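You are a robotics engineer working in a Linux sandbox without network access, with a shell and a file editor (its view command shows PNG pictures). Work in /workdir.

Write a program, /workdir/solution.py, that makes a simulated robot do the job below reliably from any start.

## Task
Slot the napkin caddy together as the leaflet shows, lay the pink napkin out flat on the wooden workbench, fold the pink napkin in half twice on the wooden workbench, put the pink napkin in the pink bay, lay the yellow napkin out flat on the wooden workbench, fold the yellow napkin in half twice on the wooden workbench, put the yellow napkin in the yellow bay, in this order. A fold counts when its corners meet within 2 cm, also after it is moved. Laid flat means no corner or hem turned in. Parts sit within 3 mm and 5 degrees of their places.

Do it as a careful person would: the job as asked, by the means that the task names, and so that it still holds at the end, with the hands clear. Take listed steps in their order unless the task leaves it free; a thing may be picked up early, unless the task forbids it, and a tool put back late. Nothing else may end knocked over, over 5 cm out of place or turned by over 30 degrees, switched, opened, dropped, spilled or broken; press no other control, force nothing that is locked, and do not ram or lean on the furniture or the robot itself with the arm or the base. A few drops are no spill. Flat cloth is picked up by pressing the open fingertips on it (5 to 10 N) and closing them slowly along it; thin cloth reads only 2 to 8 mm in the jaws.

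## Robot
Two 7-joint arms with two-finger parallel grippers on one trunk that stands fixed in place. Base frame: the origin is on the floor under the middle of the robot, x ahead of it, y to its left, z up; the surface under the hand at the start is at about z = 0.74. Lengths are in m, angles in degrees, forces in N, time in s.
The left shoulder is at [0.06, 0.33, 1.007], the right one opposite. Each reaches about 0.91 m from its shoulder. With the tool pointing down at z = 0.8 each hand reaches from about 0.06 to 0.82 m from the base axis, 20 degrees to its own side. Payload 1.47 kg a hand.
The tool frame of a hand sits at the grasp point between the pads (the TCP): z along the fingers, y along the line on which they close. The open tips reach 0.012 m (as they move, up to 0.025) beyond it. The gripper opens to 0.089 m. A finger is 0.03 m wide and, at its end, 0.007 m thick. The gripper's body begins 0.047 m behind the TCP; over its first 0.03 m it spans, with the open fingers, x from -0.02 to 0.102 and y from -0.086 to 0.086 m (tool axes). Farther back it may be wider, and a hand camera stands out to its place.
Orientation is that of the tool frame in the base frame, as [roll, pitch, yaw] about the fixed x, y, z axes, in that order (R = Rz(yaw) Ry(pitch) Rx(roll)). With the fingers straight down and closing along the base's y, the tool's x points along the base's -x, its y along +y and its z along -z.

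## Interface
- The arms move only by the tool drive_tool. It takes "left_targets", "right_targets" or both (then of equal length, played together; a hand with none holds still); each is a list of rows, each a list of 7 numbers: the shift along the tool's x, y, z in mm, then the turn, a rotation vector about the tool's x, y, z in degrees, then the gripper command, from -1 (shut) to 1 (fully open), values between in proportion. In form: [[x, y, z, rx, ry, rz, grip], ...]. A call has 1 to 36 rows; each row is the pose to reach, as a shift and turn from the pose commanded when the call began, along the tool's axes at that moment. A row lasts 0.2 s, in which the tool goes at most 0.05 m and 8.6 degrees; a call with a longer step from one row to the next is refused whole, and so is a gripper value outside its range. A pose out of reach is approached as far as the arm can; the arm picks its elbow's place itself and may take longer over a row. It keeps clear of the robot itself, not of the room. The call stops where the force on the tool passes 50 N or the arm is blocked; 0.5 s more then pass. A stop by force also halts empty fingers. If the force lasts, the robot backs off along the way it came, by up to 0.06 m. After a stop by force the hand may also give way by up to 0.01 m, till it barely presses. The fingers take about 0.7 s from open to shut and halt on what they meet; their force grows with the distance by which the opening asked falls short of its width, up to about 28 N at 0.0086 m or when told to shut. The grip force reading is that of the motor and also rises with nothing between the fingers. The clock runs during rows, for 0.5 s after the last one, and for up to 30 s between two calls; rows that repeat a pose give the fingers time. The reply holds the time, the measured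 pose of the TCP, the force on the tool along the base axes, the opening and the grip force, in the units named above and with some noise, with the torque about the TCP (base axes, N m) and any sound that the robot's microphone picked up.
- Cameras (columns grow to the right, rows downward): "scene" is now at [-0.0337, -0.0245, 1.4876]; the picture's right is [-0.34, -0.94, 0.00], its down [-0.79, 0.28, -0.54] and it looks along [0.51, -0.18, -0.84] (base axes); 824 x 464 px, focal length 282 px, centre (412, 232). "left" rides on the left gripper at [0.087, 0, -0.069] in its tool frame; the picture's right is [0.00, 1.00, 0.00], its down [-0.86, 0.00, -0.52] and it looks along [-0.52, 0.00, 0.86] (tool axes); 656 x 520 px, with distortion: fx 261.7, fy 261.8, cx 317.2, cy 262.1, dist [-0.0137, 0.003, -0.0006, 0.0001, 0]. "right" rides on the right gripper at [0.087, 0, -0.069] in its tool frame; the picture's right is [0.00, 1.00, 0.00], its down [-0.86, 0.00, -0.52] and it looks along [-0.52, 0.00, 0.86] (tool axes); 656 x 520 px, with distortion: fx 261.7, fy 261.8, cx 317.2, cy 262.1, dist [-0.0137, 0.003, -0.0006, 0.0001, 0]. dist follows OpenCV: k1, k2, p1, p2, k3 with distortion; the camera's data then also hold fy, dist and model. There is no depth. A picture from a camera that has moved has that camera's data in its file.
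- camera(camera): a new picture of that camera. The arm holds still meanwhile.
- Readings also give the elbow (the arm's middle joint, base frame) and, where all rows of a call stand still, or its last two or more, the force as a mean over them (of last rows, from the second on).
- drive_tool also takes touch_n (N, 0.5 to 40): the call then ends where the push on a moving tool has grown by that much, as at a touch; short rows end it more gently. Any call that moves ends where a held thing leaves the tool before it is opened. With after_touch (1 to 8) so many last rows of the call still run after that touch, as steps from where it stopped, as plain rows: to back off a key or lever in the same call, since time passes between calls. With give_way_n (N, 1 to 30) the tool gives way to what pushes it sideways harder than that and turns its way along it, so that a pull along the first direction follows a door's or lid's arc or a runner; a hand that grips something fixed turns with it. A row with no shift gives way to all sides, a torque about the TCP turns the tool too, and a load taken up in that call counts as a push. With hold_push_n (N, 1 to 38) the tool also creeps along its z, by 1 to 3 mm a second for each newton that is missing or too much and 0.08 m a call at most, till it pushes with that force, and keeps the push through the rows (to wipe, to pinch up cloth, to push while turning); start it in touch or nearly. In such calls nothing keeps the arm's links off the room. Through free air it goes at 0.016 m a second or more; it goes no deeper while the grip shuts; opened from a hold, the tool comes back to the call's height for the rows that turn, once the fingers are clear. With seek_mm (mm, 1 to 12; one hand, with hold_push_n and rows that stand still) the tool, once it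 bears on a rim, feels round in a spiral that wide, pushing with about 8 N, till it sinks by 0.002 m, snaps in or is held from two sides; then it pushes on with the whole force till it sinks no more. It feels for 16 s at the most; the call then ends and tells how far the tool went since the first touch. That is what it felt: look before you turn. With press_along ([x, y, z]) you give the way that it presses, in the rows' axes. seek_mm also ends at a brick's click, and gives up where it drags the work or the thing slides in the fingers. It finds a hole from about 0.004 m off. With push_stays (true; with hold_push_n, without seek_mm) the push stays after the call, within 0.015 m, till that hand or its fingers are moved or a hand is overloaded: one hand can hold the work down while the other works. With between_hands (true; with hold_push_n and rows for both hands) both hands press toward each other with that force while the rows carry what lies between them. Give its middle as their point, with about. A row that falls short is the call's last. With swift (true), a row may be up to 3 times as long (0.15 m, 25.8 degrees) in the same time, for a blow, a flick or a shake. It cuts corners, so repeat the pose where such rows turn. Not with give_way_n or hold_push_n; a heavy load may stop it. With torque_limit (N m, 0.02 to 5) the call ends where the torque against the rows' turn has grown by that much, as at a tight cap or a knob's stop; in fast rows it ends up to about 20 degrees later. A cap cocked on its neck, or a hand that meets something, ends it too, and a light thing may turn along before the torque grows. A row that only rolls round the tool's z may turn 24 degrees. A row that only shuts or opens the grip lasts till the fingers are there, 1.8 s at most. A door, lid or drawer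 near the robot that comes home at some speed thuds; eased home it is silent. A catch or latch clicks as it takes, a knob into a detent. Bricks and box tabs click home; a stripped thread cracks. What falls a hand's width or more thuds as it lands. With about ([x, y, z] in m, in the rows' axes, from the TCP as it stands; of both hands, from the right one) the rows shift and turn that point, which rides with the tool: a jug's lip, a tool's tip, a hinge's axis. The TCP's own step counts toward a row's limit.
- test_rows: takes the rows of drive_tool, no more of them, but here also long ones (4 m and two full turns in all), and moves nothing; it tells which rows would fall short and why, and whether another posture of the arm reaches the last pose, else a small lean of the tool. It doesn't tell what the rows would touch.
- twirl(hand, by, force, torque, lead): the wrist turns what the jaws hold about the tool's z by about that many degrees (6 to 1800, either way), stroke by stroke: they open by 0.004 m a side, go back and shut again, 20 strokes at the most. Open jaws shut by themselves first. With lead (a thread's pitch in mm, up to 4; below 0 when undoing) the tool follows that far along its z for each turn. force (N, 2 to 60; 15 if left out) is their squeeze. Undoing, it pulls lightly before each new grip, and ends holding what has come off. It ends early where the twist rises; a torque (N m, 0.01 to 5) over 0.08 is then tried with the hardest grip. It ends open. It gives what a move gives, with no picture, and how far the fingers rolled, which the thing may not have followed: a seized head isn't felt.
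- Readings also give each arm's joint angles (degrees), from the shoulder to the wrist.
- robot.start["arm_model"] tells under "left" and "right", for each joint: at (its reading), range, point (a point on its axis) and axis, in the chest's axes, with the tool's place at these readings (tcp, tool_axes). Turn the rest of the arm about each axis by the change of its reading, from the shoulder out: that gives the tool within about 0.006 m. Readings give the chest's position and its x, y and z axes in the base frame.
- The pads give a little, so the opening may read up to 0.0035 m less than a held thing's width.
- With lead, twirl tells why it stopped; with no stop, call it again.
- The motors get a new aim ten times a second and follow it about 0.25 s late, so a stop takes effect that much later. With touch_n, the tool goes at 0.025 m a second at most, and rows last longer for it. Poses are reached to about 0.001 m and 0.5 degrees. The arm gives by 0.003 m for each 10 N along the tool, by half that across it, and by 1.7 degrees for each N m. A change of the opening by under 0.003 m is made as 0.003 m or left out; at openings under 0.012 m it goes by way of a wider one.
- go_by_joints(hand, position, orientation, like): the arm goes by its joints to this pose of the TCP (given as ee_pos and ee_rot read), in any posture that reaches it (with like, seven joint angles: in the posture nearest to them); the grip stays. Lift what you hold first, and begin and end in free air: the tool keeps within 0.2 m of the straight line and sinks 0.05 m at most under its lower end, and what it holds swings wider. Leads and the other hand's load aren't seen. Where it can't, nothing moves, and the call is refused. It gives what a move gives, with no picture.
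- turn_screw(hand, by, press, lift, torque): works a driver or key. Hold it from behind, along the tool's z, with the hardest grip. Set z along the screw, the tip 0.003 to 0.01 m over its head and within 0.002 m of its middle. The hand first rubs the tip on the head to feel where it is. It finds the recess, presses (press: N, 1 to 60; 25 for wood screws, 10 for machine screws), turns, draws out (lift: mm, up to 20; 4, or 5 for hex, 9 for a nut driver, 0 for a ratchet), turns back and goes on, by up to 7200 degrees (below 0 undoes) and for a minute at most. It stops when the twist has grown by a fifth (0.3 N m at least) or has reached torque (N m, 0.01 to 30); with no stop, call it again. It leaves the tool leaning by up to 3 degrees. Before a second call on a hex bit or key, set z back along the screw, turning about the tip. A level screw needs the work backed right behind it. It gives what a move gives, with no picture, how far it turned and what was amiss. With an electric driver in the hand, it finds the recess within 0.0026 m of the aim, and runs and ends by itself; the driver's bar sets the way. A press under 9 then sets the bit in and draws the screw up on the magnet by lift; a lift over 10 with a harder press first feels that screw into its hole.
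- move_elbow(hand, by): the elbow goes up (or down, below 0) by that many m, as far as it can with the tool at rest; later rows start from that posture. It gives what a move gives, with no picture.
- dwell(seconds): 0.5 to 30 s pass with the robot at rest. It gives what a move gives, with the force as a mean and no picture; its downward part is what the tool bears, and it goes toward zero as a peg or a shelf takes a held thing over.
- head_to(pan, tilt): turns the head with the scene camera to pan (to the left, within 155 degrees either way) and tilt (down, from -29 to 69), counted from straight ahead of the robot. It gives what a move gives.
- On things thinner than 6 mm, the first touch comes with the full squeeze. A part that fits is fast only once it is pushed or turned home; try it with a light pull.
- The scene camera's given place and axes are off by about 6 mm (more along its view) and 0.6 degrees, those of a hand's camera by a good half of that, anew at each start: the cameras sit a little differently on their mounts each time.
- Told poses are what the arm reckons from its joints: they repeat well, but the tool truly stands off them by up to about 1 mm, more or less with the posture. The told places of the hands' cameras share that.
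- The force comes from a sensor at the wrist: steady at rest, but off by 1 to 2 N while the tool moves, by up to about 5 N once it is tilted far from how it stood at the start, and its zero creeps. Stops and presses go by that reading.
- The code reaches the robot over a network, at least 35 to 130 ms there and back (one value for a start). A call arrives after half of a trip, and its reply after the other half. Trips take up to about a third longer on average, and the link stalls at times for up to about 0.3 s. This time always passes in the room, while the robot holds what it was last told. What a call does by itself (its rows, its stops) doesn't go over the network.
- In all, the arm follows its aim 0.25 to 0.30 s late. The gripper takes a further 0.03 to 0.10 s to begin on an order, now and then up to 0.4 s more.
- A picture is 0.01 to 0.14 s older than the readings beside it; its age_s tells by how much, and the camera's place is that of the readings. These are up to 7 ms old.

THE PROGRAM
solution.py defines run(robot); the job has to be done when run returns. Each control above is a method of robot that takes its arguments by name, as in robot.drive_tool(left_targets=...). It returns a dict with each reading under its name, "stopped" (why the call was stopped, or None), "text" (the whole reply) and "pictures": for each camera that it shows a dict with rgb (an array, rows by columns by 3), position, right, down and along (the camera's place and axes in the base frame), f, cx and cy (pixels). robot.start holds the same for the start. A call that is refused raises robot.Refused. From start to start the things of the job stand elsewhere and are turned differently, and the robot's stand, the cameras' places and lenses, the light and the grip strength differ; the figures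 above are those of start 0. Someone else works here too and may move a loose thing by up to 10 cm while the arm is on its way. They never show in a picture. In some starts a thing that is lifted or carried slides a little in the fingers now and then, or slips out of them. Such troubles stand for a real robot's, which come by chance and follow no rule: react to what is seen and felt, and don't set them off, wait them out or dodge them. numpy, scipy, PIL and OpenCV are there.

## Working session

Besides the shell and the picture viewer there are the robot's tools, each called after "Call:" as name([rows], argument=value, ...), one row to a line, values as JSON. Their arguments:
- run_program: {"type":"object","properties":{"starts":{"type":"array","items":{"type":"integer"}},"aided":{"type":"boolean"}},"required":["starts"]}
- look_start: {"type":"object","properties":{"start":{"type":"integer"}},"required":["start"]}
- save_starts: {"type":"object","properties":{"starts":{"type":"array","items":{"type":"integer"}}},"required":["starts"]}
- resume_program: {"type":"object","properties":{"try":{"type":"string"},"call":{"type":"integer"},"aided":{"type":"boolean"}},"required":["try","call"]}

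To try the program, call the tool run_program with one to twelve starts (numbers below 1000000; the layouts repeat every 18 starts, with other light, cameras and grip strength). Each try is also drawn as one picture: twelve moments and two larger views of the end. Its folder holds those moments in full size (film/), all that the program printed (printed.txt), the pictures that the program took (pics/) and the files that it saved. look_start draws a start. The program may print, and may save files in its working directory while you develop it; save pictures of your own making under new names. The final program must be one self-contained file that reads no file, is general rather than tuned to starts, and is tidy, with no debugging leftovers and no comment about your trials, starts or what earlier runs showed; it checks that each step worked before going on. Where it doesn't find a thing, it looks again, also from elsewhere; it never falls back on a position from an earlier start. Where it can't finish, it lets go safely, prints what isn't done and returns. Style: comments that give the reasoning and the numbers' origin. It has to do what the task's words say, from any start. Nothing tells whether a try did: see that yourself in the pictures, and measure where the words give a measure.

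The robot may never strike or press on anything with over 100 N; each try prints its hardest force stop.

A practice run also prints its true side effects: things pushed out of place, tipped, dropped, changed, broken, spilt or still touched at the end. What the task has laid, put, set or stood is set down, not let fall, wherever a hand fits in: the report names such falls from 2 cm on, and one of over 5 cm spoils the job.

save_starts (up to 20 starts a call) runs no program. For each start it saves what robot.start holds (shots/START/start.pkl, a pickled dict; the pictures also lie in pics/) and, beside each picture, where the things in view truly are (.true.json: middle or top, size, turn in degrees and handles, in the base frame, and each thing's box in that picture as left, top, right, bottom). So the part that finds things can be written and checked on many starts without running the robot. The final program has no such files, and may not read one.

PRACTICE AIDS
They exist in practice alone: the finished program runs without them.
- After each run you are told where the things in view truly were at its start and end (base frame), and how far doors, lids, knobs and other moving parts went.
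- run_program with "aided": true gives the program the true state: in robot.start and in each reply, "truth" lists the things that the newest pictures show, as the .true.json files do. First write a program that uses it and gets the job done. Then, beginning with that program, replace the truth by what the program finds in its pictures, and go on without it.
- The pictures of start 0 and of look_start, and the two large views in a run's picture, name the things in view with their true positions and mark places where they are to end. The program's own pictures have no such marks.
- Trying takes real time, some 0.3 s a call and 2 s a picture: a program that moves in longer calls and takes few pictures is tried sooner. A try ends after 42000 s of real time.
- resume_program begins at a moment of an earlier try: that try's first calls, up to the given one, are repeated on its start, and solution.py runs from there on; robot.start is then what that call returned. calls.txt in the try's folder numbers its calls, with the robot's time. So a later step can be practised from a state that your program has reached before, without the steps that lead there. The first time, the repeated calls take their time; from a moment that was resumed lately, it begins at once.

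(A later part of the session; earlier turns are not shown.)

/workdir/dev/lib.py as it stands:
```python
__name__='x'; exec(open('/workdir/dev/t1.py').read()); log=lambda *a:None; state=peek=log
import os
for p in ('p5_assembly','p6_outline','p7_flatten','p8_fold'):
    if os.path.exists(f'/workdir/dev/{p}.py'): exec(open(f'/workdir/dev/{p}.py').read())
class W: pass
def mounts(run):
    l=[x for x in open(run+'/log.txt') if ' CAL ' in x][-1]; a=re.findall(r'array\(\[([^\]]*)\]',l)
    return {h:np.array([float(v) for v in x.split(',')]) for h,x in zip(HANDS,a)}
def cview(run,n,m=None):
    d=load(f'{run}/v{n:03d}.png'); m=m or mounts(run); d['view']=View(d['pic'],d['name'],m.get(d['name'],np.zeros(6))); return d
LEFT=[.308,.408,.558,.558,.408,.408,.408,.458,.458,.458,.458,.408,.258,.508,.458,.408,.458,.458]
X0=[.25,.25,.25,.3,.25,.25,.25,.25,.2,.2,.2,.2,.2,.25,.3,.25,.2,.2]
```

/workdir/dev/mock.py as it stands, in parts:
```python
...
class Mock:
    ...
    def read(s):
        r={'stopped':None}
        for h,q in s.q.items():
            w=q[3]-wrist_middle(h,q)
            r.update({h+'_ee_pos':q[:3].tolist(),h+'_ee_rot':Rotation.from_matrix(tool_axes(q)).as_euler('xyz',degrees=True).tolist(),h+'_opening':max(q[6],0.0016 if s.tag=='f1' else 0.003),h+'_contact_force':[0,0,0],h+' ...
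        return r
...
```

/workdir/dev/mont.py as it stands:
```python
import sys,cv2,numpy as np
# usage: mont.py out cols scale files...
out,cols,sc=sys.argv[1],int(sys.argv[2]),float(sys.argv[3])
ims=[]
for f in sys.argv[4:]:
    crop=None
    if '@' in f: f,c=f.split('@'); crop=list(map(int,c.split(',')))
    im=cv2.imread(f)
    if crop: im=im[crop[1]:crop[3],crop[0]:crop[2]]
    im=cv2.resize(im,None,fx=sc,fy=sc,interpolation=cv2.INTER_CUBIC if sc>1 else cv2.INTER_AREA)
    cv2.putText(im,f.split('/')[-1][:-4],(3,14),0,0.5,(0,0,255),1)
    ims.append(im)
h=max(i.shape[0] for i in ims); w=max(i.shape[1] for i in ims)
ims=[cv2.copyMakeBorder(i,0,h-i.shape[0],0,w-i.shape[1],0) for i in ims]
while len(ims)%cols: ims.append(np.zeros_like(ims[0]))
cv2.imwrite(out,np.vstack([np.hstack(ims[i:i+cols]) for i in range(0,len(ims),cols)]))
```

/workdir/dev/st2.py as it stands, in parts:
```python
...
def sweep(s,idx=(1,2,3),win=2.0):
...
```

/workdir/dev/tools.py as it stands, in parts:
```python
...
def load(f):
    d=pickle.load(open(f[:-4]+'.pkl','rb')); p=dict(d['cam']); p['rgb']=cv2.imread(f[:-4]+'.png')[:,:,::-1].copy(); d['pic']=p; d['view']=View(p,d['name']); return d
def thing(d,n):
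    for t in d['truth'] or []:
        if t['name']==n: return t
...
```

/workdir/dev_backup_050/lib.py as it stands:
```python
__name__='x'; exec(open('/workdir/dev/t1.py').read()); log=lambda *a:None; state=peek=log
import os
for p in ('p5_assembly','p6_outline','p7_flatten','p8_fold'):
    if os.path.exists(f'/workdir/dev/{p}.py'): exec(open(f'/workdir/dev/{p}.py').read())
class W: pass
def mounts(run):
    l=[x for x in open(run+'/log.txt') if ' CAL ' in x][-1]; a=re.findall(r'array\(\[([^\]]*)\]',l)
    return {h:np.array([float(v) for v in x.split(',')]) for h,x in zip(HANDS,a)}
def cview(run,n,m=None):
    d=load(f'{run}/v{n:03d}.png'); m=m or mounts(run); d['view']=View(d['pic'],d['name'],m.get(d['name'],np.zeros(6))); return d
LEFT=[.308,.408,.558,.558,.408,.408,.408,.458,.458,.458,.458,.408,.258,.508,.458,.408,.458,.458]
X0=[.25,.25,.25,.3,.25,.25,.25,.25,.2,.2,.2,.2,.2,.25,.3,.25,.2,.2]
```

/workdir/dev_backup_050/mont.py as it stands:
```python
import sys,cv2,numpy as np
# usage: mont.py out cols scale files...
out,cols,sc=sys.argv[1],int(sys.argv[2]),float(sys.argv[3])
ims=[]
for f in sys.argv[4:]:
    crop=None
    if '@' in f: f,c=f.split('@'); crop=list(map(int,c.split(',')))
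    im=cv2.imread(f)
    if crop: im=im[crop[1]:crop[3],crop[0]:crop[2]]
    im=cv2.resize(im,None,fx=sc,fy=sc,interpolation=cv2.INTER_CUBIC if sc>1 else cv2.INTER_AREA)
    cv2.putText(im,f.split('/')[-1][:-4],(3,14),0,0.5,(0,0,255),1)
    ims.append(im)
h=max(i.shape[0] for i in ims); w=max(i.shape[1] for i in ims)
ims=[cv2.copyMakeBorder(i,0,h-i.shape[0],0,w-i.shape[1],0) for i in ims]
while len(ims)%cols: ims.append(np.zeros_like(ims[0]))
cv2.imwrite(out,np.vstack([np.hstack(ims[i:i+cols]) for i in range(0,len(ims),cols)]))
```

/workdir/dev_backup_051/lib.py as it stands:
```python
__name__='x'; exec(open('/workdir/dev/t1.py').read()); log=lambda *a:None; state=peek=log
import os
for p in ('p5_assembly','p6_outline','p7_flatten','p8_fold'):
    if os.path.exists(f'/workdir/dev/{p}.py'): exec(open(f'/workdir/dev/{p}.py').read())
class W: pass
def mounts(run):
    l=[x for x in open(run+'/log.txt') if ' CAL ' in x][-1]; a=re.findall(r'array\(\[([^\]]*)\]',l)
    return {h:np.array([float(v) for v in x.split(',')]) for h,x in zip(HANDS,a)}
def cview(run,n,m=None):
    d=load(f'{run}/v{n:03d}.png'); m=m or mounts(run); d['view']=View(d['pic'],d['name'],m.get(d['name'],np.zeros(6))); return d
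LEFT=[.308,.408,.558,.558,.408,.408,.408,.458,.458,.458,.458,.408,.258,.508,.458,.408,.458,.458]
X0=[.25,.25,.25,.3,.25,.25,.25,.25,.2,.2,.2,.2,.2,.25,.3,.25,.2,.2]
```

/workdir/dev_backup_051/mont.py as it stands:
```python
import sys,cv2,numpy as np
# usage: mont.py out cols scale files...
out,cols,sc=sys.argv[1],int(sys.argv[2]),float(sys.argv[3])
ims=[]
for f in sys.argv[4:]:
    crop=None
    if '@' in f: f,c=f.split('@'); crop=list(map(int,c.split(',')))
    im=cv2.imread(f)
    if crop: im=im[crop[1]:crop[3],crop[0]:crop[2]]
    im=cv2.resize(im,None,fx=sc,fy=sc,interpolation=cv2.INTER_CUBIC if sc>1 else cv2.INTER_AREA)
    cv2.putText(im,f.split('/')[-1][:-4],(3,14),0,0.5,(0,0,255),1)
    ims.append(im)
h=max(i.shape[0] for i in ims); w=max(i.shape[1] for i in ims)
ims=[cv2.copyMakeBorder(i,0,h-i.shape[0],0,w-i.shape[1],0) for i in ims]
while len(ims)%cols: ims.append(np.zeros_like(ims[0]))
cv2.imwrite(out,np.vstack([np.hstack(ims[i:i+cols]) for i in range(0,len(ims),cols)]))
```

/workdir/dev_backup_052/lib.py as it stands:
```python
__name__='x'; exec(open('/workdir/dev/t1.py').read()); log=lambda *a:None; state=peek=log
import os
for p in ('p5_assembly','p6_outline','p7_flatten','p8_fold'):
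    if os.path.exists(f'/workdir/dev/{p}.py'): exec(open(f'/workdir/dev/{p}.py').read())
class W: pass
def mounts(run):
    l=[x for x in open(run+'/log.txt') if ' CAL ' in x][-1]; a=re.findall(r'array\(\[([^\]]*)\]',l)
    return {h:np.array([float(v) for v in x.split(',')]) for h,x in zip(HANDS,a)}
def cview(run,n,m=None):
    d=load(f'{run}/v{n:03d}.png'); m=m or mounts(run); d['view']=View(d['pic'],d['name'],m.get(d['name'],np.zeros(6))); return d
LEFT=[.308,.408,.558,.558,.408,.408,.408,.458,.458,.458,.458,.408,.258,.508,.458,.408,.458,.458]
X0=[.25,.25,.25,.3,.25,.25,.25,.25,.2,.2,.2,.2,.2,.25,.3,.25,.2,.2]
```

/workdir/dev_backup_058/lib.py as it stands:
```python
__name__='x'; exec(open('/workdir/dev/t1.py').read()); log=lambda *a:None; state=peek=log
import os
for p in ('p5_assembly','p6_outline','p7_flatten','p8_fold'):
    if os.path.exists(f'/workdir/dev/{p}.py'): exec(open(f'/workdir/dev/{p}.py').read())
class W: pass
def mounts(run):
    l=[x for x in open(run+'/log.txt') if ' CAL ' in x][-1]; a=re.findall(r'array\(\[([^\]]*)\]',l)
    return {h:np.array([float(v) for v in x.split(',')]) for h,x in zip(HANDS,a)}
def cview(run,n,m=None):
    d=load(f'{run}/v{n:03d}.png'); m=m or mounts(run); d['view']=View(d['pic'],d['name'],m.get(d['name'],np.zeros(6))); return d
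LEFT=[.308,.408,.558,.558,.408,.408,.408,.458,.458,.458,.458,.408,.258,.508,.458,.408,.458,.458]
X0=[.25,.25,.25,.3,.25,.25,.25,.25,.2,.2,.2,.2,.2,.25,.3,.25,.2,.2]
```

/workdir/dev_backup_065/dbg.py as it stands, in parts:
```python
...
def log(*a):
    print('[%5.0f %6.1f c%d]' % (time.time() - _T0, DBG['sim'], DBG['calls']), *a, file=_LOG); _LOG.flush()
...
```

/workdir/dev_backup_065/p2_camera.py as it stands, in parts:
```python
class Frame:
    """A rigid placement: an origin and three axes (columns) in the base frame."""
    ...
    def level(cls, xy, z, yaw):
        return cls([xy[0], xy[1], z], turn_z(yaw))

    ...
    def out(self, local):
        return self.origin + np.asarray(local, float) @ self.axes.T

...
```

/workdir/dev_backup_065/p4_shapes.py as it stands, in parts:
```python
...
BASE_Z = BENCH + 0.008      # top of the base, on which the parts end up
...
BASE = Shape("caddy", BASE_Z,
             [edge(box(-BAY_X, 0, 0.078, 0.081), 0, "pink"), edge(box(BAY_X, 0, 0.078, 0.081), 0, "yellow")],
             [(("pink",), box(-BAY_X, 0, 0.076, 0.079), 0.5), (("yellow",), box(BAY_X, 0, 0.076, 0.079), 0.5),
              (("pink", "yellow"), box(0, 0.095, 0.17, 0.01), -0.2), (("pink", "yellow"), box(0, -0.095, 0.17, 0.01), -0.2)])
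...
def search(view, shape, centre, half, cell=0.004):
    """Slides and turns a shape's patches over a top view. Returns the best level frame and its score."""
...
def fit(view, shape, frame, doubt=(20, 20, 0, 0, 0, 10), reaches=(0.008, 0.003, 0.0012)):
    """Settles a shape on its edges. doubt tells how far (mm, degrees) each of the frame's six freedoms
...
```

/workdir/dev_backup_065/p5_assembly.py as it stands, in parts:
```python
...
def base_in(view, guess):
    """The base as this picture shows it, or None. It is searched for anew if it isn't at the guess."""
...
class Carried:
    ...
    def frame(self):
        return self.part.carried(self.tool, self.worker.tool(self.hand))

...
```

View /workdir/dev/v.png

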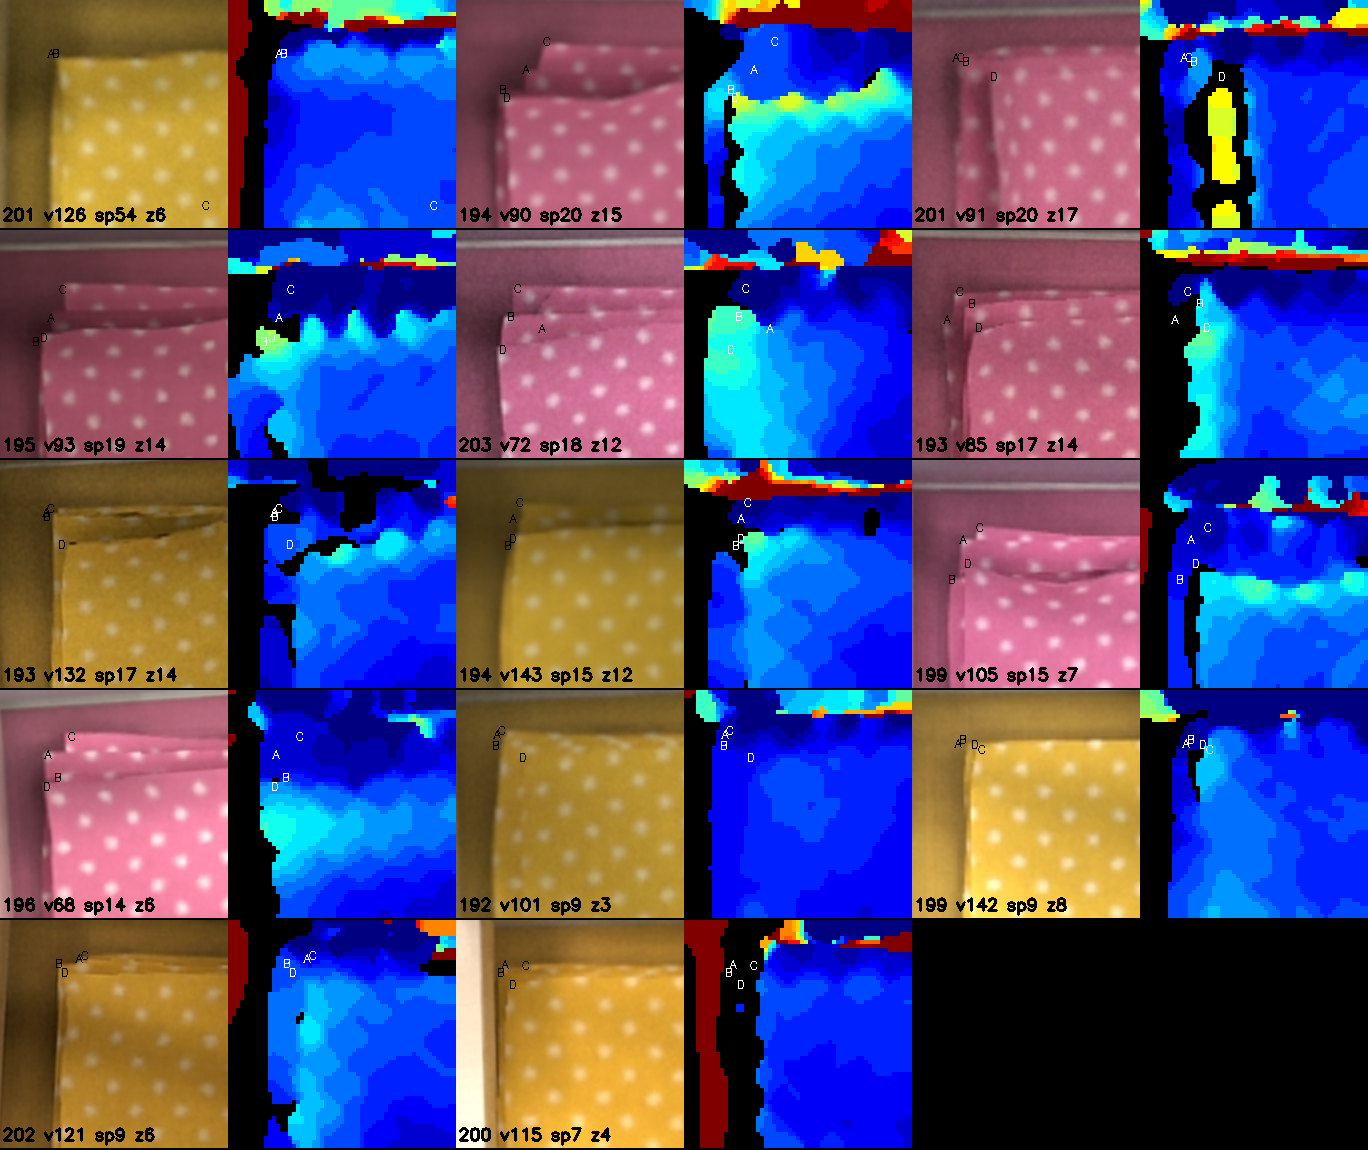

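```bash
cd /workdir; cat > dev/st4.py <<'EOF'
exec(open('/workdir/dev/st2.py').read())
for where in ('bench','bay'):
  sel=[s for s in S if s['where']==where and s['top']<30]; sel.sort(key=lambda s:-s['sp'])
  for s in sel:
    xy,h,c=sweep(s); out=[]
    for lo,hi,conf in ((1,20,0.6),(1,20,0.75),(1,26,0.75),(-4,20,0.75)):
        sl=slice(12+lo,12+hi); v=np.sort(np.where(c>conf,h,-9)[sl,sl].ravel()); out.append('%3.0f'%v[-10])
    print(where,s['run'],s['colour'][0],'v%-3d'%s['n'],'sp %2.0f top %2.0f sh %2.0f'%(s['sp'],s['top'],1000*s['shade']),*out,(s['size']*1000).round())
EOF
python3 dev/st4.py; grep " TP \|FACE\|OVER\|STATE FOLD" runs/065_start201/log.txt | cut -c1-170 | sed -n '14,44p'
```

```text
bench 201 y v110 sp 24 top 20 sh 15  17  17  17  17 [128. 128.]
bench 201 y v144 sp 23 top 21 sh 11  19  18  18  19 [129. 127.]
bench 200 y v134 sp 21 top  7 sh  9   8   8   8   8 [130. 128.]
bench 202 y v143 sp 20 top 19 sh 13  16  16  16  16 [128. 126.]
bench 193 y v150 sp 19 top 18 sh 14  16  14  14  14 [128. 130.]
bench 202 y v105 sp 16 top 18 sh 34  11   9  10   9 [129. 128.]
bench 203 p v56  sp 15 top  6 sh  6   8   8   8   8 [132. 129.]
bench 202 p v51  sp 15 top 12 sh  9   9   9   9   9 [130. 127.]
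bench 192 p v51  sp 14 top 11 sh  6   9   7   7   7 [129. 128.]
bench 197 y v125 sp 14 top 17 sh 10  16  16  16  16 [129. 128.]
bench 199 p v89  sp 14 top 15 sh 13  13  13  13  13 [130. 129.]
bench 195 p v77  sp 14 top 11 sh 13  10  10  10  10 [129. 127.]
bench 194 y v127 sp 13 top 11 sh  7   9   9   9   9 [129. 128.]
bench 196 y v86  sp 13 top  8 sh  8   7   7   7   8 [129. 129.]
bench 196 y v157 sp 13 top  5 sh 11  14  14  14  14 [128. 128.]
bench 200 y v99  sp 12 top  9 sh  6   8   8   8   8 [127. 127.]
bench 200 p v63  sp 12 top 14 sh 19  10   9   9   9 [130. 128.]
bench 194 p v74  sp 11 top  5 sh 11   9   9  10   9 [130. 129.]
bench 193 y v116 sp 11 top 10 sh  9  10  10  10  10 [129. 130.]
bench 198 p v80  sp 11 top  6 sh 14   7   7   9   7 [129. 128.]
bench 193 p v69  sp 11 top  5 sh 17  13  13  14  13 [129. 130.]
bench 197 y v91  sp 10 top  5 sh  9   8   8   8   8 [129. 128.]
bench 203 y v90  sp 10 top  5 sh  6   7   7   7   7 [129. 126.]
bench 192 y v85  sp 10 top  6 sh 13   8   8   8   8 [128. 129.]
bench 199 y v161 sp 10 top  7 sh  9   9   9   9   9 [129. 127.]
bench 195 y v125 sp 10 top  9 sh 12   9   9   9   9 [130. 127.]
bench 192 y v124 sp  9 top  3 sh 16  10  10  11  11 [128. 128.]
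bench 192 y v157 sp  8 top  4 sh 11   8   8   9   8 [128. 127.]
bench 197 p v51  sp  8 top  5 sh  8  12  12  12  12 [129. 128.]
bench 196 y v120 sp  8 top  3 sh  9  26   8  27  26 [129. 129.]
bench 199 y v126 sp  8 top  5 sh 10  11  11  11  11 [128. 128.]
bench 196 p v52  sp  6 top  5 sh 10   7   7   7   7 [130. 130.]
bench 201 p v75  sp  6 top  5 sh  8   7   7   7   7 [129. 129.]
bench 203 y v125 sp  6 top  2 sh  6   4   4   5   4 [129. 129.]
bench 197 y v165 sp  5 top  6 sh  9  10  10  10  10 [129. 127.]
bay 201 y v126 sp 54 top  6 sh  7   7   7   7   7 [128. 131.]
bay 194 p v90  sp 20 top 15 sh 43  15  15  15  15 [136. 130.]
bay 201 p v91  sp 20 top 17 sh 18  16  16  16  32 [130. 127.]
bay 195 p v93  sp 19 top 14 sh 62  11  10  10  11 [137. 127.]
bay 203 p v72  sp 18 top 12 sh 10  11  11  11  22 [135. 126.]
bay 193 p v85  sp 17 top 14 sh  6  12  11  11  11 [132. 126.]
bay 193 y v132 sp 17 top 14 sh 13  10   7   8   7 [130. 128.]
bay 194 y v143 sp 15 top 12 sh  9  12  11  11  32 [130. 128.]
bay 199 p v105 sp 15 top  7 sh 19  11  11  11  13 [140. 130.]
bay 196 p v68  sp 14 top  6 sh 20   9   9  10   9 [134. 128.]
bay 202 p v67  sp 14 top  2 sh 29   6   6   7   6 [135. 128.]
bay 192 p v67  sp 14 top 10 sh 17   8   8   8  11 [127. 130.]
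bay 195 y v141 sp 13 top 13 sh 14  12  12  12  12 [128. 129.]
bay 197 p v67  sp 13 top  5 sh 10   7   7   8  32 [134. 127.]
bay 192 y v173 sp 13 top 11 sh 11   9   8   8   8 [130. 128.]
bay 203 y v107 sp 12 top  7 sh  8   6   6   6   6 [132. 126.]
bay 198 p v96  sp 11 top 11 sh  6  11  11  11  11 [128. 131.]
bay 196 y v102 sp 11 top  5 sh  6   4   4   4   4 [129. 127.]
bay 196 y v136 sp 11 top  4 sh  6   5   5   6   5 [132. 127.]
bay 200 p v79  sp 11 top  3 sh 28   8   8   8   8 [134. 128.]
bay 197 y v107 sp 11 top  4 sh  8   4   4   4   4 [132. 129.]
bay 203 y v141 sp 10 top  6 sh  7   6   6   6   6 [132. 128.]
bay 192 y v140 sp  9 top  7 sh 12   7   7   7   7 [130. 128.]
bay 192 y v101 sp  9 top  3 sh  9   5   5   5   5 [128. 128.]
bay 199 y v142 sp  9 top  8 sh  6   8   8   8   8 [131. 129.]
bay 202 y v121 sp  9 top  6 sh  6   9   9   9   9 [131. 127.]
bay 200 y v115 sp  7 top  4 sh 24   5   5   5   5 [129. 126.]
[ 5904 1271.4 c726] TP up v90 right D -45,-42,106 BAC -4,-10,8 -5,-13,14 -5,-12,14 sp 20
[ 7185 1548.5 c880] STATE FOLD1 open 0.5 top 0.76 d [5, 250, 1, 253, 253, 250] [[0.313, 0.322, 0.741], [0.318, 0.319, 0.741], [0.316, 0.069, 0.741], [0.316, 0.069, 0.742]
[ 7270 1571.8 c893] FACE 0.0019
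[ 7372 1596.3 c909] STATE FOLD2 open 0.26 top 0.767 d [16, 23, 1, 6, 7, 22] [[0.349, 0.328, 0.748], [0.356, 0.336, 0.761], [0.346, 0.328, 0.741], [0.346, 0.329, 0.742]] 
[ 7499 1627.3 c924] FACE 0.0038
[ 7501 1627.3 c925] TP face v116 left D -18,-1,9 BAC 1,1,1 0,2,2 6,2,5 sp 8
[ 7566 1632.1 c927] TP lifted v117 left D -18,-1,8 BAC 1,1,0 0,1,3 6,2,7 sp 9
[ 7776 1643.4 c932] TP around v118 right D -59,2,8 BAC 0,-1,1 3,-1,0 6,-2,8 sp 10
[ 7803 1645.2 c934] TP shut v119 right D -59,1,8 BAC 0,-1,1 3,-1,0 6,-2,8 sp 10
[ 7803 1645.2 c934] OVER [0.0035, 0.0032]
[ 7833 1647.6 c937] TP lgone v120 right D -26,-27,4 BAC 8,-8,4 18,-5,1 33,11,10 sp 36
[ 7931 1655.8 c941] TP upright v121 right D -56,-8,8 BAC 7,-16,2 17,-23,3 47,-21,24 sp 57
[ 7989 1659.6 c944] TP turned v123 right D -54,-12,8 BAC 5,-10,1 14,-18,3 45,-18,24 sp 54
[ 8069 1664.5 c946] TP laid v124 right D -54,-11,7 BAC 1,-3,2 2,-6,3 38,14,38 sp 56
[ 8100 1667.1 c948] TP up v125 right D -54,-56,114 BAC 0,-1,4 0,-3,5 37,35,16 sp 54
[10324 1980.3 c1115] STATE FOLD1 open 0.51 top 0.751 d [1, 253, 9, 249, 254, 248] [[0.313, 0.318, 0.742], [0.312, 0.317, 0.741], [0.318, 0.064, 0.741], [0.315, 0.069, 0.7
[10458 2003.0 c1127] FACE 0.0019
[10645 2028.3 c1144] STATE FOLD2 open 0.26 top 0.762 d [21, 22, 4, 4, 1, 21] [[0.349, 0.326, 0.742], [0.348, 0.335, 0.762], [0.35, 0.326, 0.741], [0.348, 0.33, 0.741]] 
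[10831 2057.4 c1159] FACE 0.0032
[10835 2057.4 c1160] TP face v150 left D -18,0,15 BAC 3,0,-2 0,1,-1 5,1,-6 sp 8
[10931 2062.2 c1162] TP lifted v151 left D -18,-1,14 BAC 3,0,-3 0,1,-1 5,1,-4 sp 6
[11146 2073.6 c1167] TP around v152 right D -41,0,8 BAC -2,0,2 -1,0,1 -5,-1,8 sp 9
[11189 2075.4 c1169] TP shut v153 right D -41,1,8 BAC -2,-1,2 -1,-1,1 -5,-2,8 sp 9
[11189 2075.4 c1169] OVER [0.0032, 0.0032]
[11234 2077.8 c1172] TP lgone v154 right D -38,10,8 BAC -7,-12,3 -5,-14,1 -1,-29,11 sp 31
[11373 2086.2 c1176] TP upright v155 right D -38,9,8 BAC -6,-12,3 -5,-14,0 -3,-26,10 sp 28
[11454 2090.0 c1179] TP turned v157 right D -38,8,8 BAC -6,-11,3 -5,-12,0 -4,-26,11 sp 28
[11548 2095.8 c1181] TP laid v158 right D -14,11,2 BAC -11,4,-2 -11,1,-4 -12,4,3 sp 13
[11595 2098.5 c1183] TP up v159 right D -12,-37,84 BAC -10,-2,0 -10,-4,2 -11,0,4 sp 12
```

```bash
cd /workdir; python3 - <<'EOF'
import re,glob
for f in sorted(glob.glob('runs/065*/log.txt')):
    out=''
    for l in open(f):
        m=re.search(r' TP (\w+) .* sp (\d+)',l)
        if m:
            out+=' %s%s'%(m[1][:2],m[2])
            if m[1]=='up': print(f[14:17],out); out=''
        if 'held at' in l: out+=' H'+l.split()[-1][3:]
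        if ' FACE ' in l: out=' F'+l.split()[-1][4:]
        if ' OVER ' in l: out+=' O'+l.split('OVER')[1].strip().replace('0.00','')
        if 'SPOILT' in l and out: print(f[14:17],out,l[24:70]); out=''
EOF
cat > dev/o2.py <<'EOF'
import re,glob,sys
for f in sorted(glob.glob(sys.argv[1]+'/log.txt')):
    out=f[14:17]+':'; t0=0
    for l in open(f):
        m=re.match(r'\[\s*\d+\s+([\d.]+) c\d+\] (.*)',l)
        if not m: continue
        t,x=float(m[1]),m[2]
        if x.startswith('SPACE'): out+='\n   [%d]'%t
        elif x.startswith('ONE'): out+=' 1'
        elif x.startswith('TWO'): out+=' '+x.split()[1][0]+('%d'%round(float(x.split()[-1])) if abs(float(x.split()[-1]))>30 else '')
        elif x.startswith('DRAG'): out+=' d'
        elif x.startswith('STATE seen'): out+='(%s)'%x.split()[3][2:4] if not out.endswith(')') else ''
        elif x.startswith('IRON') and not out.endswith('i'): out+=' i'
        elif x.startswith('LIPS'): out+=' L'+''.join(x.split(' ',3)[3].split()).replace('][','|')
        elif x.startswith('STATE FLAT'): out+=' FLAT@%d'%t
        elif x.startswith('SPOILT'): out+=' X\n   [%d]'%t
        elif x.startswith('PAIR') and 'worn' in x: out+=' w'
    print(out)
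EOF
python3 dev/o2.py 'runs/065*'
```

```text
192  F3 fa13 H46 li12 ar13 sh13 O[3, 3] lg22 up21 tu22 la22 up14
192  F3 fa8 H58 li7 ar5 sh5 O[3, 3] lg18 up23 tu20 la19 up9
192  F34 fa9 H46 li8 ar10 sh9 O[34, 3] lg36 up30 tu27 la18 up9
192  F3 fa7 H58 li6 ar8 sh8 O[3, 3] lg58 up27 tu24 la15 up13
193  F36 fa6 H58 li6 ar6 sh6 O[32, 32] lg27 up14 tu22 la19 up17
193  F32 fa5 H46 li5 ar2 sh2 O[32, 32] lg32 up26 tu28 la24 up17
193  F36 fa9 H58 li8 ar9 sh9 O[32, 32] lg28 up23 tu24 la33 up75
194  F33 fa8 H58 li8 ar10 sh10 O[27, 33] lg64 up46 tu30 la24 up20
194  F33 fa10 H46 li9 ar9 sh9 O[33, 33] lg34 up29 tu30 la25 up15
195  F36 fa10 H46 li9 ar9 sh10 O[32, 32] lg38 up36 tu33 la32 up19
195  F36 fa6 H58 li5 ar7 sh7 O[32, 32] lg57 up41 tu40 la25 up13
196  F33 fa6 H58 li6 ar7 sh8 O[33, 33] lg13 up16 tu17 la23 up14
196  F33 fa10 H46 li9 ar8 sh8 O[33, 33] lg19 up17 tu23 la15 up11
196  F33 fa8 H58 li7 ar6 sh6 O[33, 33] lg13 up14 tu14 la17 up11
196  F33 fa12 H46 li11 ar12 sh12 O[33, 33] lg35 up21 tu21 la18 up16
197  F32 fa5 H58 li5 ar7 sh7 O[32, 32] lg68 up31 tu25 la17 up13
197  F28 fa10 H46 li11 ar13 sh14 O[28, 32] lg19 up19 tu19 la17 up11
197  F32 fa11 H58 li11 ar12 sh12 O[28, 32] lg13 up17 tu22 la20 up16
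197  F32 fa6 H46 li5 ar6 sh7 O[32, 32] lg15 up11 tu12 la13 up32
198  F32 fa7 H58 li8 ar10 sh10 O[29, 32] lg67 up50 tu45 la17 up11
199  F35 fa8 H46 li6 ar10 sh10 O[32, 32] lg26 up23 tu24 la23 up15
199  F32 fa6 H58 li6 ar6 sh6 O[32, 32] lg39 up42 tu49 la18 up9
199  F35 fa9 H46 li7 ar9 sh9 O[32, 32] lg23 up23 tu19 la7 up9
200  F32 fa4 H46 li5 ar4 sh4 O[29, 32] lg23 up20 tu20 la13 up11
200  F32 fa6 H58 li7 ar10 sh10 O[32, 32] lg18 up21 tu21 la19 up7
200  F35 fa21 H46 li19 ar19 sh20 O[32, 32] lg21 up20 tu20 la25 up25
201  F32 fa6 H46 li6 ar5 sh5 O[32, 32] lg36 up30 tu26 la21 up20
201  F38 fa8 H58 li9 ar10 sh10 O[35, 32] lg36 up57 tu54 la56 up54
201  F32 fa8 H46 li6 ar9 sh9 O[32, 32] lg31 up28 tu28 la13 up12
202  F32 fa7 H58 li5 ar8 sh8 O[29, 32] lg19 up23 tu24 la24 up14
202  F32 fa8 H46 li6 ar9 sh9 O[29, 32] lg33 up28 tu28 la17 up9
202  F29 fa25 H58 li173 ar237 sh233 O[25, 22] lg237 up237 ILT the yellow napkin did not get into its bay
203  F32 fa16 H58 li14 ar14 sh14 O[32, 32] lg58 up24 tu26 la23 up18
203  F32 fa10 H46 li10 ar13 sh13 O[32, 32] lg23 up24 tu29 la24 up12
203  F32 fa7 H58 li6 ar5 sh5 O[32, 32] lg54 up45 tu40 la15 up10
192:
   [349](21) 1(56) S(87) F(95) i(99) L[9,10,0,11|7,8,2,11] FLAT@588(51)
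   [785](22) 1(57) S33(81) F(97) i(99) L[11,9,0,0|9,7,-2,-1] FLAT@997(50) X
   [1190](29) 1(65) F(74) F(97) i(97) L[0,10,0,0|-2,9,-1,-2] F(96) i(98) L[10,10,9,0|10,8,5,-1] FLAT@1553(50) X
   [1743](20) 1(43) S(86) F(96) i(97) L[11,12,9,0|11,11,9,-3] FLAT@1964(50) X
   [2159](23) 1(38) 1(41) S(49) 1(39) S(44) 1(51) S(49) 1(39) S(50) 1
193:
   [335](23) 1(50) S(53) F-49(75) S(75) F(87) F(88) i(96) i(97) L[10,9,3,11|8,7,1,8] F(97) i(98) L[8,0,0,0|4,0,0,-1](98) w F91(97) i(98) L[10,12,8,0|8,10,6,0] FLAT@1078(50)
   [1266](23) 1(45) S(48) F-41(54) S(66) S(66) F(95) F(98) i(97) L[1,7,0,0|0,7,-2,-2](98) F(96) i(98) L[10,10,0,0|8,8,-2,-3] FLAT@1824(50) X
   [2020](25) 1(52) S(69) F-56(95) i(96) L[17,9,0,0|15,9,-1,-1] FLAT@2243(49) X
   [2427](20) 1(37) S
194:
   [376](24) 1(51) F44(95) F(98) i(98) L[0,7,0,0|-2,6,-2,-1] F(98) i(99) L[9,9,1,0|8,7,-1,0] FLAT@736 X
   [755](99) F(97) i(99) L[2,8,0,0|2,6,-2,-1] F(98) i(98) L[9,9,6,0|7,7,5,0] FLAT@1039(50)
   [1226](24) 1(40) S(30) 1(31) S(38) 1(59) S(54) F-47(89) F(97) i(99) L[9,2,0,1|8,0,-1,2] F(97) i(98) L[4,8,0,3|2,7,-4,2](98) w F(97) i(98) L[8,6,0,0|8,6,-1,-2] FLAT@1898(50) X
   [2089](19) 1(39) S(54) F-51(94) i(97) L[8,9,0,0|0,7,1,-1] F(98) i(99) L[8,10,4,0|6,9,2,-1] FLAT@2442(50)
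195:
   [387](20) 1(41) S(45) F48(41) 1(32) F(48) F(96) i(97) L[9,10,0,7|7,9,0,4] FLAT@733(49) X
   [768](49) S(59) F(97) i(98) L[10,1,10,0|9,1,8,0] w F92(97) i(98) L[11,4,0,0|9,2,0,0] F(35) 1(53) S41(96) F(95) i(97) L[11,10,0,0|12,9,0,-1] FLAT@1324(50)
   [1507](20) 1(31) S(44) 1(47) F(77) F(97) i(98) L[7,4,1,0|7,5,0,-2] F(99) i(98) L[5,8,0,6|4,7,-2,5] F(98) i(99) L[8,8,2,0|8,7,-1,1] FLAT@2050(50) X
   [2237](18) 1(41) S(97) F(95) i(98) L[9,7,1,4|9,6,0,2] FLAT@2459(50)
196:
   [372](30) 1(36) S32(71) S94(96) F(97) i(98) L[10,10,3,7|6,8,6,10] FLAT@673(50)
   [863](30) 1(68) F(97) i(98) L[12,10,0,0|12,9,-1,-3] FLAT@1033(50) X
   [1228](23) 1(34) S(69) F(96) i(97) L[11,9,6,0|9,10,4,-2] FLAT@1475(50) X
   [1669](22) 1(35) S35(35) 1(32) S36(66) S(69) F(85) F(94) i(98) L[9,11,11,0|8,11,7,-4] FLAT@2059(50) X
   [2253](23) 1(46) S-37(63) F(94) i(97) L[10,8,2,7|8,8,2,6] FLAT@2497
197:
   [349](29) 1(46) S33(82) S110(96) F(97) i(99) L[8,10,8,6|7,10,7,6] FLAT@617(50)
   [793](29) 1(44) F(76) F(96) i(98) L[0,11,0,0|0,9,-2,-1] F(97) i(98) L[10,7,6,0|11,7,6,-3] FLAT@1127(50) X
   [1309](21) 1(41) S(58) S(66) F(94) i(97) L[9,9,0,14|9,8,-3,12] FLAT@1551(49) X
   [1725](18) 1(32) 1(55) S(55) F-50(77) S(75) F(88) F(94) i(96) L[12,8,5,16|9,6,3,13] F(85) w F(94) i(97) L[12,8,5,10|11,7,2,9] FLAT@2276(49) X
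   [2436](07)
198:
   [329](19) 1(42) S(37) 1(57) S(50) F-51(68) S(73) F(94) i(94) i(94) L[0,7,6,2|-1,8,4,1] w F(97) i(97) L[0,3,6,0|-2,4,8,-1](97) w F(97) i(97) L[0,9,5,4|-2,8,2,1] w F(95) i(97) L[4,9,7,0|3,8,6,-2] w F(96) i(98) L[5,10,4,3|4,10,0,2] FLAT@1423(50)
   [1609](19) 1(42) S(39) 1(41) F(52) S(48) F(47) F-50(41) 1(38) F(31) 1(34) S(55) F-33(96) i(96) L[0,8,5,0|-1,7,2,-3] F(97) i(98) L[0,5,10,1|1,6,5,-2] FLAT@2300(52) X
   [2334](51) F(85) F(98) i(98)
199:
   [318](35) d(35) d(32) 1(44) S(47) F35(78) F(95) i(97) L[9,5,0,2|7,4,1,2](97) F(96) i(97) L[11,2,0,0|12,3,0,0](97) F(95) i(97) L[9,1,0,4|6,3,1,2](98) w F(96) i(97) L[12,3,0,7|9,1,1,6](98) w F(95) i(98) L[9,4,0,3|7,6,-1,2] FLAT@1241(50)
   [1433](32) 1(33) S(67) S(83) F(94) i(97) L[10,9,7,0|8,8,6,0] FLAT@1671(50) X
   [1858](20) 1(24) 1(37) 1(32) S(49) F-46(94) i(96) L[8,8,2,5|7,8,2,4] FLAT@2128(49) X
   [2320](22) 1(29) S44(50) F54(96) i
200:
   [341](21) 1(48) S(80) F(95) i(98) i(98) L[9,9,0,13|10,9,-2,11] F(98) i(99) L[10,0,0,0|9,-1,-2,-1] F(95) i(98) L[9,9,0,11|8,9,-2,8] FLAT@861(50)
   [1051](21) 1(30) S(82) F(95) i(97) L[10,9,0,0|9,10,0,0] FLAT@1254(49) X
   [1448](25) 1(25) F(53) F47(83) F(84) F(95) i(97) L[3,12,3,0|5,12,2,-3] FLAT@1755(50) X
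   [1944](15) 1(53) S(39) 1(56) S(92) F(95) i(96) i(96) L[4,0,0,9|4,0,3,7] w F91(97) i(98) L[2,13,8,2|3,11,4,0](98) F
201:
   [380](20) 1(34) S(42) F-33(77) F(95) i(97) L[8,0,2,0|6,-1,2,-2](98) F(98) i(98) L[0,9,0,4|-1,9,-1,2](98) F(95) i(97) L[9,0,0,0|9,0,-2,-2] w F92(97) i(98) L[10,11,0,0|9,9,-2,1] FLAT@1111(50)
   [1298](20) 1(49) S(81) F(95) i(98) L[10,9,0,0|9,9,-2,-2] FLAT@1513(50) X
   [1704](21) 1(48) S46(80) F(94) i(97) L[9,5,0,0|7,5,-2,-4] FLAT@1943(50) X
   [2130](28) 1(55) S(55) F47(70) S(64) 1(40) S(59) 1(38) 1(33) F(86) F
202:
   [350](29) 1(39) S(60) F(89) i(95) i(97) L[9,7,0,0|8,5,-1,-1] FLAT@658(49)
   [851](30) S-44(46) F47(48) 1(43) S47(35) d(40) S(40) d(43) S(76) S(93) F(95) i(98) i(98) L[10,5,0,0|10,3,-2,3] F(97) i(99) L[12,4,0,0|10,1,-2,-1] F(96) i(98) L[11,6,0,3|11,4,-3,2] FLAT@1598(50) X
   [1789](24) 1(27) F48(48) F-38(49) 1(40) S(43) F-44(51) S(72) F(96) i(97) L[8,10,0,6|8,8,-2,4] FLAT@2226(48) X
   [2374](23) 1(55) S94(53) F51(69) F
203:
   [330](22) 1(47) S(58) F(69) F(68) F(59) F(62) 1(51) S(73) F(98) i(98) L[4,10,5,2|4,10,3,1] FLAT@795(51)
   [974](22) 1(34) S(76) F(97) i(98) L[10,15,0,0|10,14,0,0] FLAT@1175(50) X
   [1377](19) 1(24) 1(39) S(58) F(96) i(98) L[11,11,2,0|11,10,2,0] FLAT@1610(50) X
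   [1797](20) 1(30) S(47) F-50(93) i(95) L[0,9,0,0|1,9,1,0] F(94) i(96) L[14,3,8,0|12,4,7,-1] F(93) i(95) i(96) L[3,9,0,3|6,7,0,3] w F89(96) i
```

```bash
cd /workdir; grep "STATE FLAT\|STATE FOLD" runs/065_start200/log.txt | tail -3 | cut -c1-220; cat > dev/cb.py <<'EOF'
exec(open('/workdir/dev/lib.py').read())
CB=[]
for f in sorted(glob.glob('runs/065*/log.txt')+glob.glob('runs/058*/log.txt')):
    run=f[:-8]; L=open(f).read().split('\n'); m0=mounts(run); last=None
    for i,l in enumerate(L):
        m=re.search(r' BAY \[(.*?)\] (\S+)',l)
        if not m: continue
        k=max(j for j in range(i) if 'TP upright' in L[j]); n=[int(x) for j in range(k,i) for x in re.findall(r'pic v(\d+) right',L[j])][0]
        d=cview(run,n,m0); fr=Frame.level([float(x) for x in m[1].split()[:2]],BASE_Z,float(m[2]))
        tr=None
        for q in (n,n+1,n+2,n+3,n+4,n-1):
            try: e=pickle.load(open(f'{run}/v{q:03d}.pkl','rb'))
            except FileNotFoundError: continue
            tr=tr or thing(e,'caddy divider')
        CB.append(dict(run=run,n=n,pic=d['pic'],mount=m0['right'],guess=(fr.xy,fr.yaw),tr=tr))
        v=d['view']; frame,points=fit(v,BASE,fr); x,y=points[:,:2].T
        print(run[5:],n,len(points),(x>0).sum(),(x<0).sum(),(np.abs(y)<0.0805).sum(),'shift',(1000*(frame.xy-fr.xy)).round(),'true',tr and (1000*(np.array(tr['centre'][:2])-fr.xy)).round(), base_in(v,fr) is not None)
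pickle.dump(CB,open('/tmp/cb.pkl','wb'))
EOF
python3 dev/cb.py; python3 dev/mont.py dev/v.png 3 0.7 runs/065_start197/v065.png runs/065_start197/v103.png runs/065_start197/v177.png runs/065_start200/v134.png runs/065_start200/v136.png runs/065_start192/v097.png
```

```text
[ 9012 1755.6 c976] STATE FLAT open 0.98 top 0.753 d [249, 248, 250, 243, 352, 347] [[0.509, 0.083, 0.753], [0.513, 0.332, 0.744], [0.265, 0.337, 0.744], [0.266, 0.087, 0.741]] 
[ 9169 1791.4 c992] STATE FOLD1 open 0.51 top 0.752 d [246, 14, 249, 6, 252, 243] [[0.261, 0.084, 0.744], [0.275, 0.33, 0.747], [0.263, 0.336, 0.742], [0.266, 0.087, 0.741]] 
[ 9470 1838.2 c1020] STATE FOLD2 open 0.26 top 0.751 d [20, 15, 8, 6, 7, 16] [[0.294, 0.326, 0.745], [0.31, 0.339, 0.743], [0.297, 0.332, 0.748], [0.298, 0.328, 0.741]] 
058_start156 63 166 59 107 100 shift [-0. -0.] true [-1. -0.] True
058_start156 123 149 113 36 66 shift [-0. -0.] true [0. 0.] True
058_start157 65 150 34 116 72 shift [-0.  0.] true [0. 1.] True
058_start157 98 137 99 38 72 shift [-0. -0.] true [1. 1.] True
058_start158 74 144 35 109 62 shift [ 0. -0.] true [ 0. -1.] True
058_start158 101 144 99 45 81 shift [-0.  0.] true [ 1. -1.] True
058_start159 59 113 25 88 49 shift [0. 1.] true [1. 1.] True
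058_start159 99 98 93 5 54 shift [-0. -1.] true [1. 0.] False
058_start160 85 106 29 77 47 shift [0. 1.] true [ 1. -2.] False
058_start160 121 128 100 28 70 shift [-0.  0.] true [ 1. -1.] True
058_start162 67 150 26 124 76 shift [ 0. -0.] true [-1. -1.] True
058_start162 151 139 91 48 72 shift [-0.  0.] true [ 0. -0.] True
058_start165 92 155 51 104 89 shift [-0.  0.] true [-1. -1.] True
058_start165 119 127 103 24 70 shift [-0.  1.] true [-1.  0.] False
058_start167 97 162 34 128 76 shift [-0.  0.] true [1. 2.] True
058_start167 136 118 95 23 75 shift [ 0. -1.] true [2. 2.] False
065_start192 63 119 32 87 54 shift [ 0. -0.] true [-1.  0.] True
065_start192 97 120 92 28 49 shift [ 0. -0.] true [-1.  0.] True
065_start192 136 131 97 34 49 shift [ 0. -0.] true [-0. -0.] True
065_start192 169 106 84 22 43 shift [-0. -0.] true [-0.  1.] False
065_start193 81 145 27 118 65 shift [-0. -0.] true [1. 0.] True
065_start193 128 127 97 30 57 shift [ 0. -0.] true [ 1. -0.] True
065_start193 162 86 43 43 23 shift [-3. -3.] true [ 32. -21.] False
065_start194 86 131 27 104 66 shift [ 0. -0.] true [ 1. -2.] True
065_start194 139 110 88 22 68 shift [-2. -1.] true [-1. -1.] False
065_start195 89 153 42 111 88 shift [ 0. -0.] true [-0. -1.] True
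065_start195 137 164 129 35 84 shift [ 0. -0.] true [-0. -2.] True
065_start196 64 143 35 108 69 shift [ 0. -0.] true [-0.  1.] True
065_start196 98 154 120 34 71 shift [ 0. -0.] true [-1.  1.] True
065_start196 132 159 122 37 53 shift [-0.  0.] true [-1.  2.] True
065_start196 169 111 46 65 25 shift [-1. -1.] true [ 32. -18.] False
065_start197 63 161 52 109 96 shift [0. 0.] true [-0. -2.] True
065_start197 103 144 114 30 79 shift [-0.  0.] true [-0. -2.] True
065_start197 137 57 29 28 55 shift [ 5. -0.] true [ 38. -28.] False
065_start197 177 23 12 11 2 shift [ 0. -2.] true [ 44. -15.] False
065_start198 92 174 50 124 88 shift [ 0. -0.] true [1. 0.] True
065_start199 101 154 37 117 85 shift [0. 0.] true [1. 0.] True
065_start199 138 143 107 36 60 shift [0. 0.] true [1. 0.] True
065_start199 174 139 70 69 62 shift [-0. -0.] true [ 35. -17.] True
065_start200 75 145 28 117 69 shift [0. 0.] true [ 1. -0.] True
065_start200 111 120 79 41 46 shift [-0. -0.] true [ -0. -18.] True
065_start200 146 58 25 33 44 shift [-2. -4.] true [ 31. -32.] False
065_start201 87 114 28 86 43 shift [0. 1.] true [-0. -0.] False
065_start201 122 126 91 35 64 shift [0. 0.] true [-1.  0.] True
065_start201 156 10 4 6 6 shift [ 7. -1.] true [ 35. -27.] False
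065_start202 63 134 28 106 58 shift [-0. -0.] true [-0. -2.] True
065_start202 117 118 95 23 55 shift [-1. -0.] true [ 0. -3.] False
065_start203 68 138 30 108 57 shift [-0.  0.] true [-0.  1.] True
065_start203 103 145 104 41 60 shift [0. 0.] true [0. 1.] True
065_start203 137 192 122 70 68 shift [0. 0.] true [0. 2.] True
```

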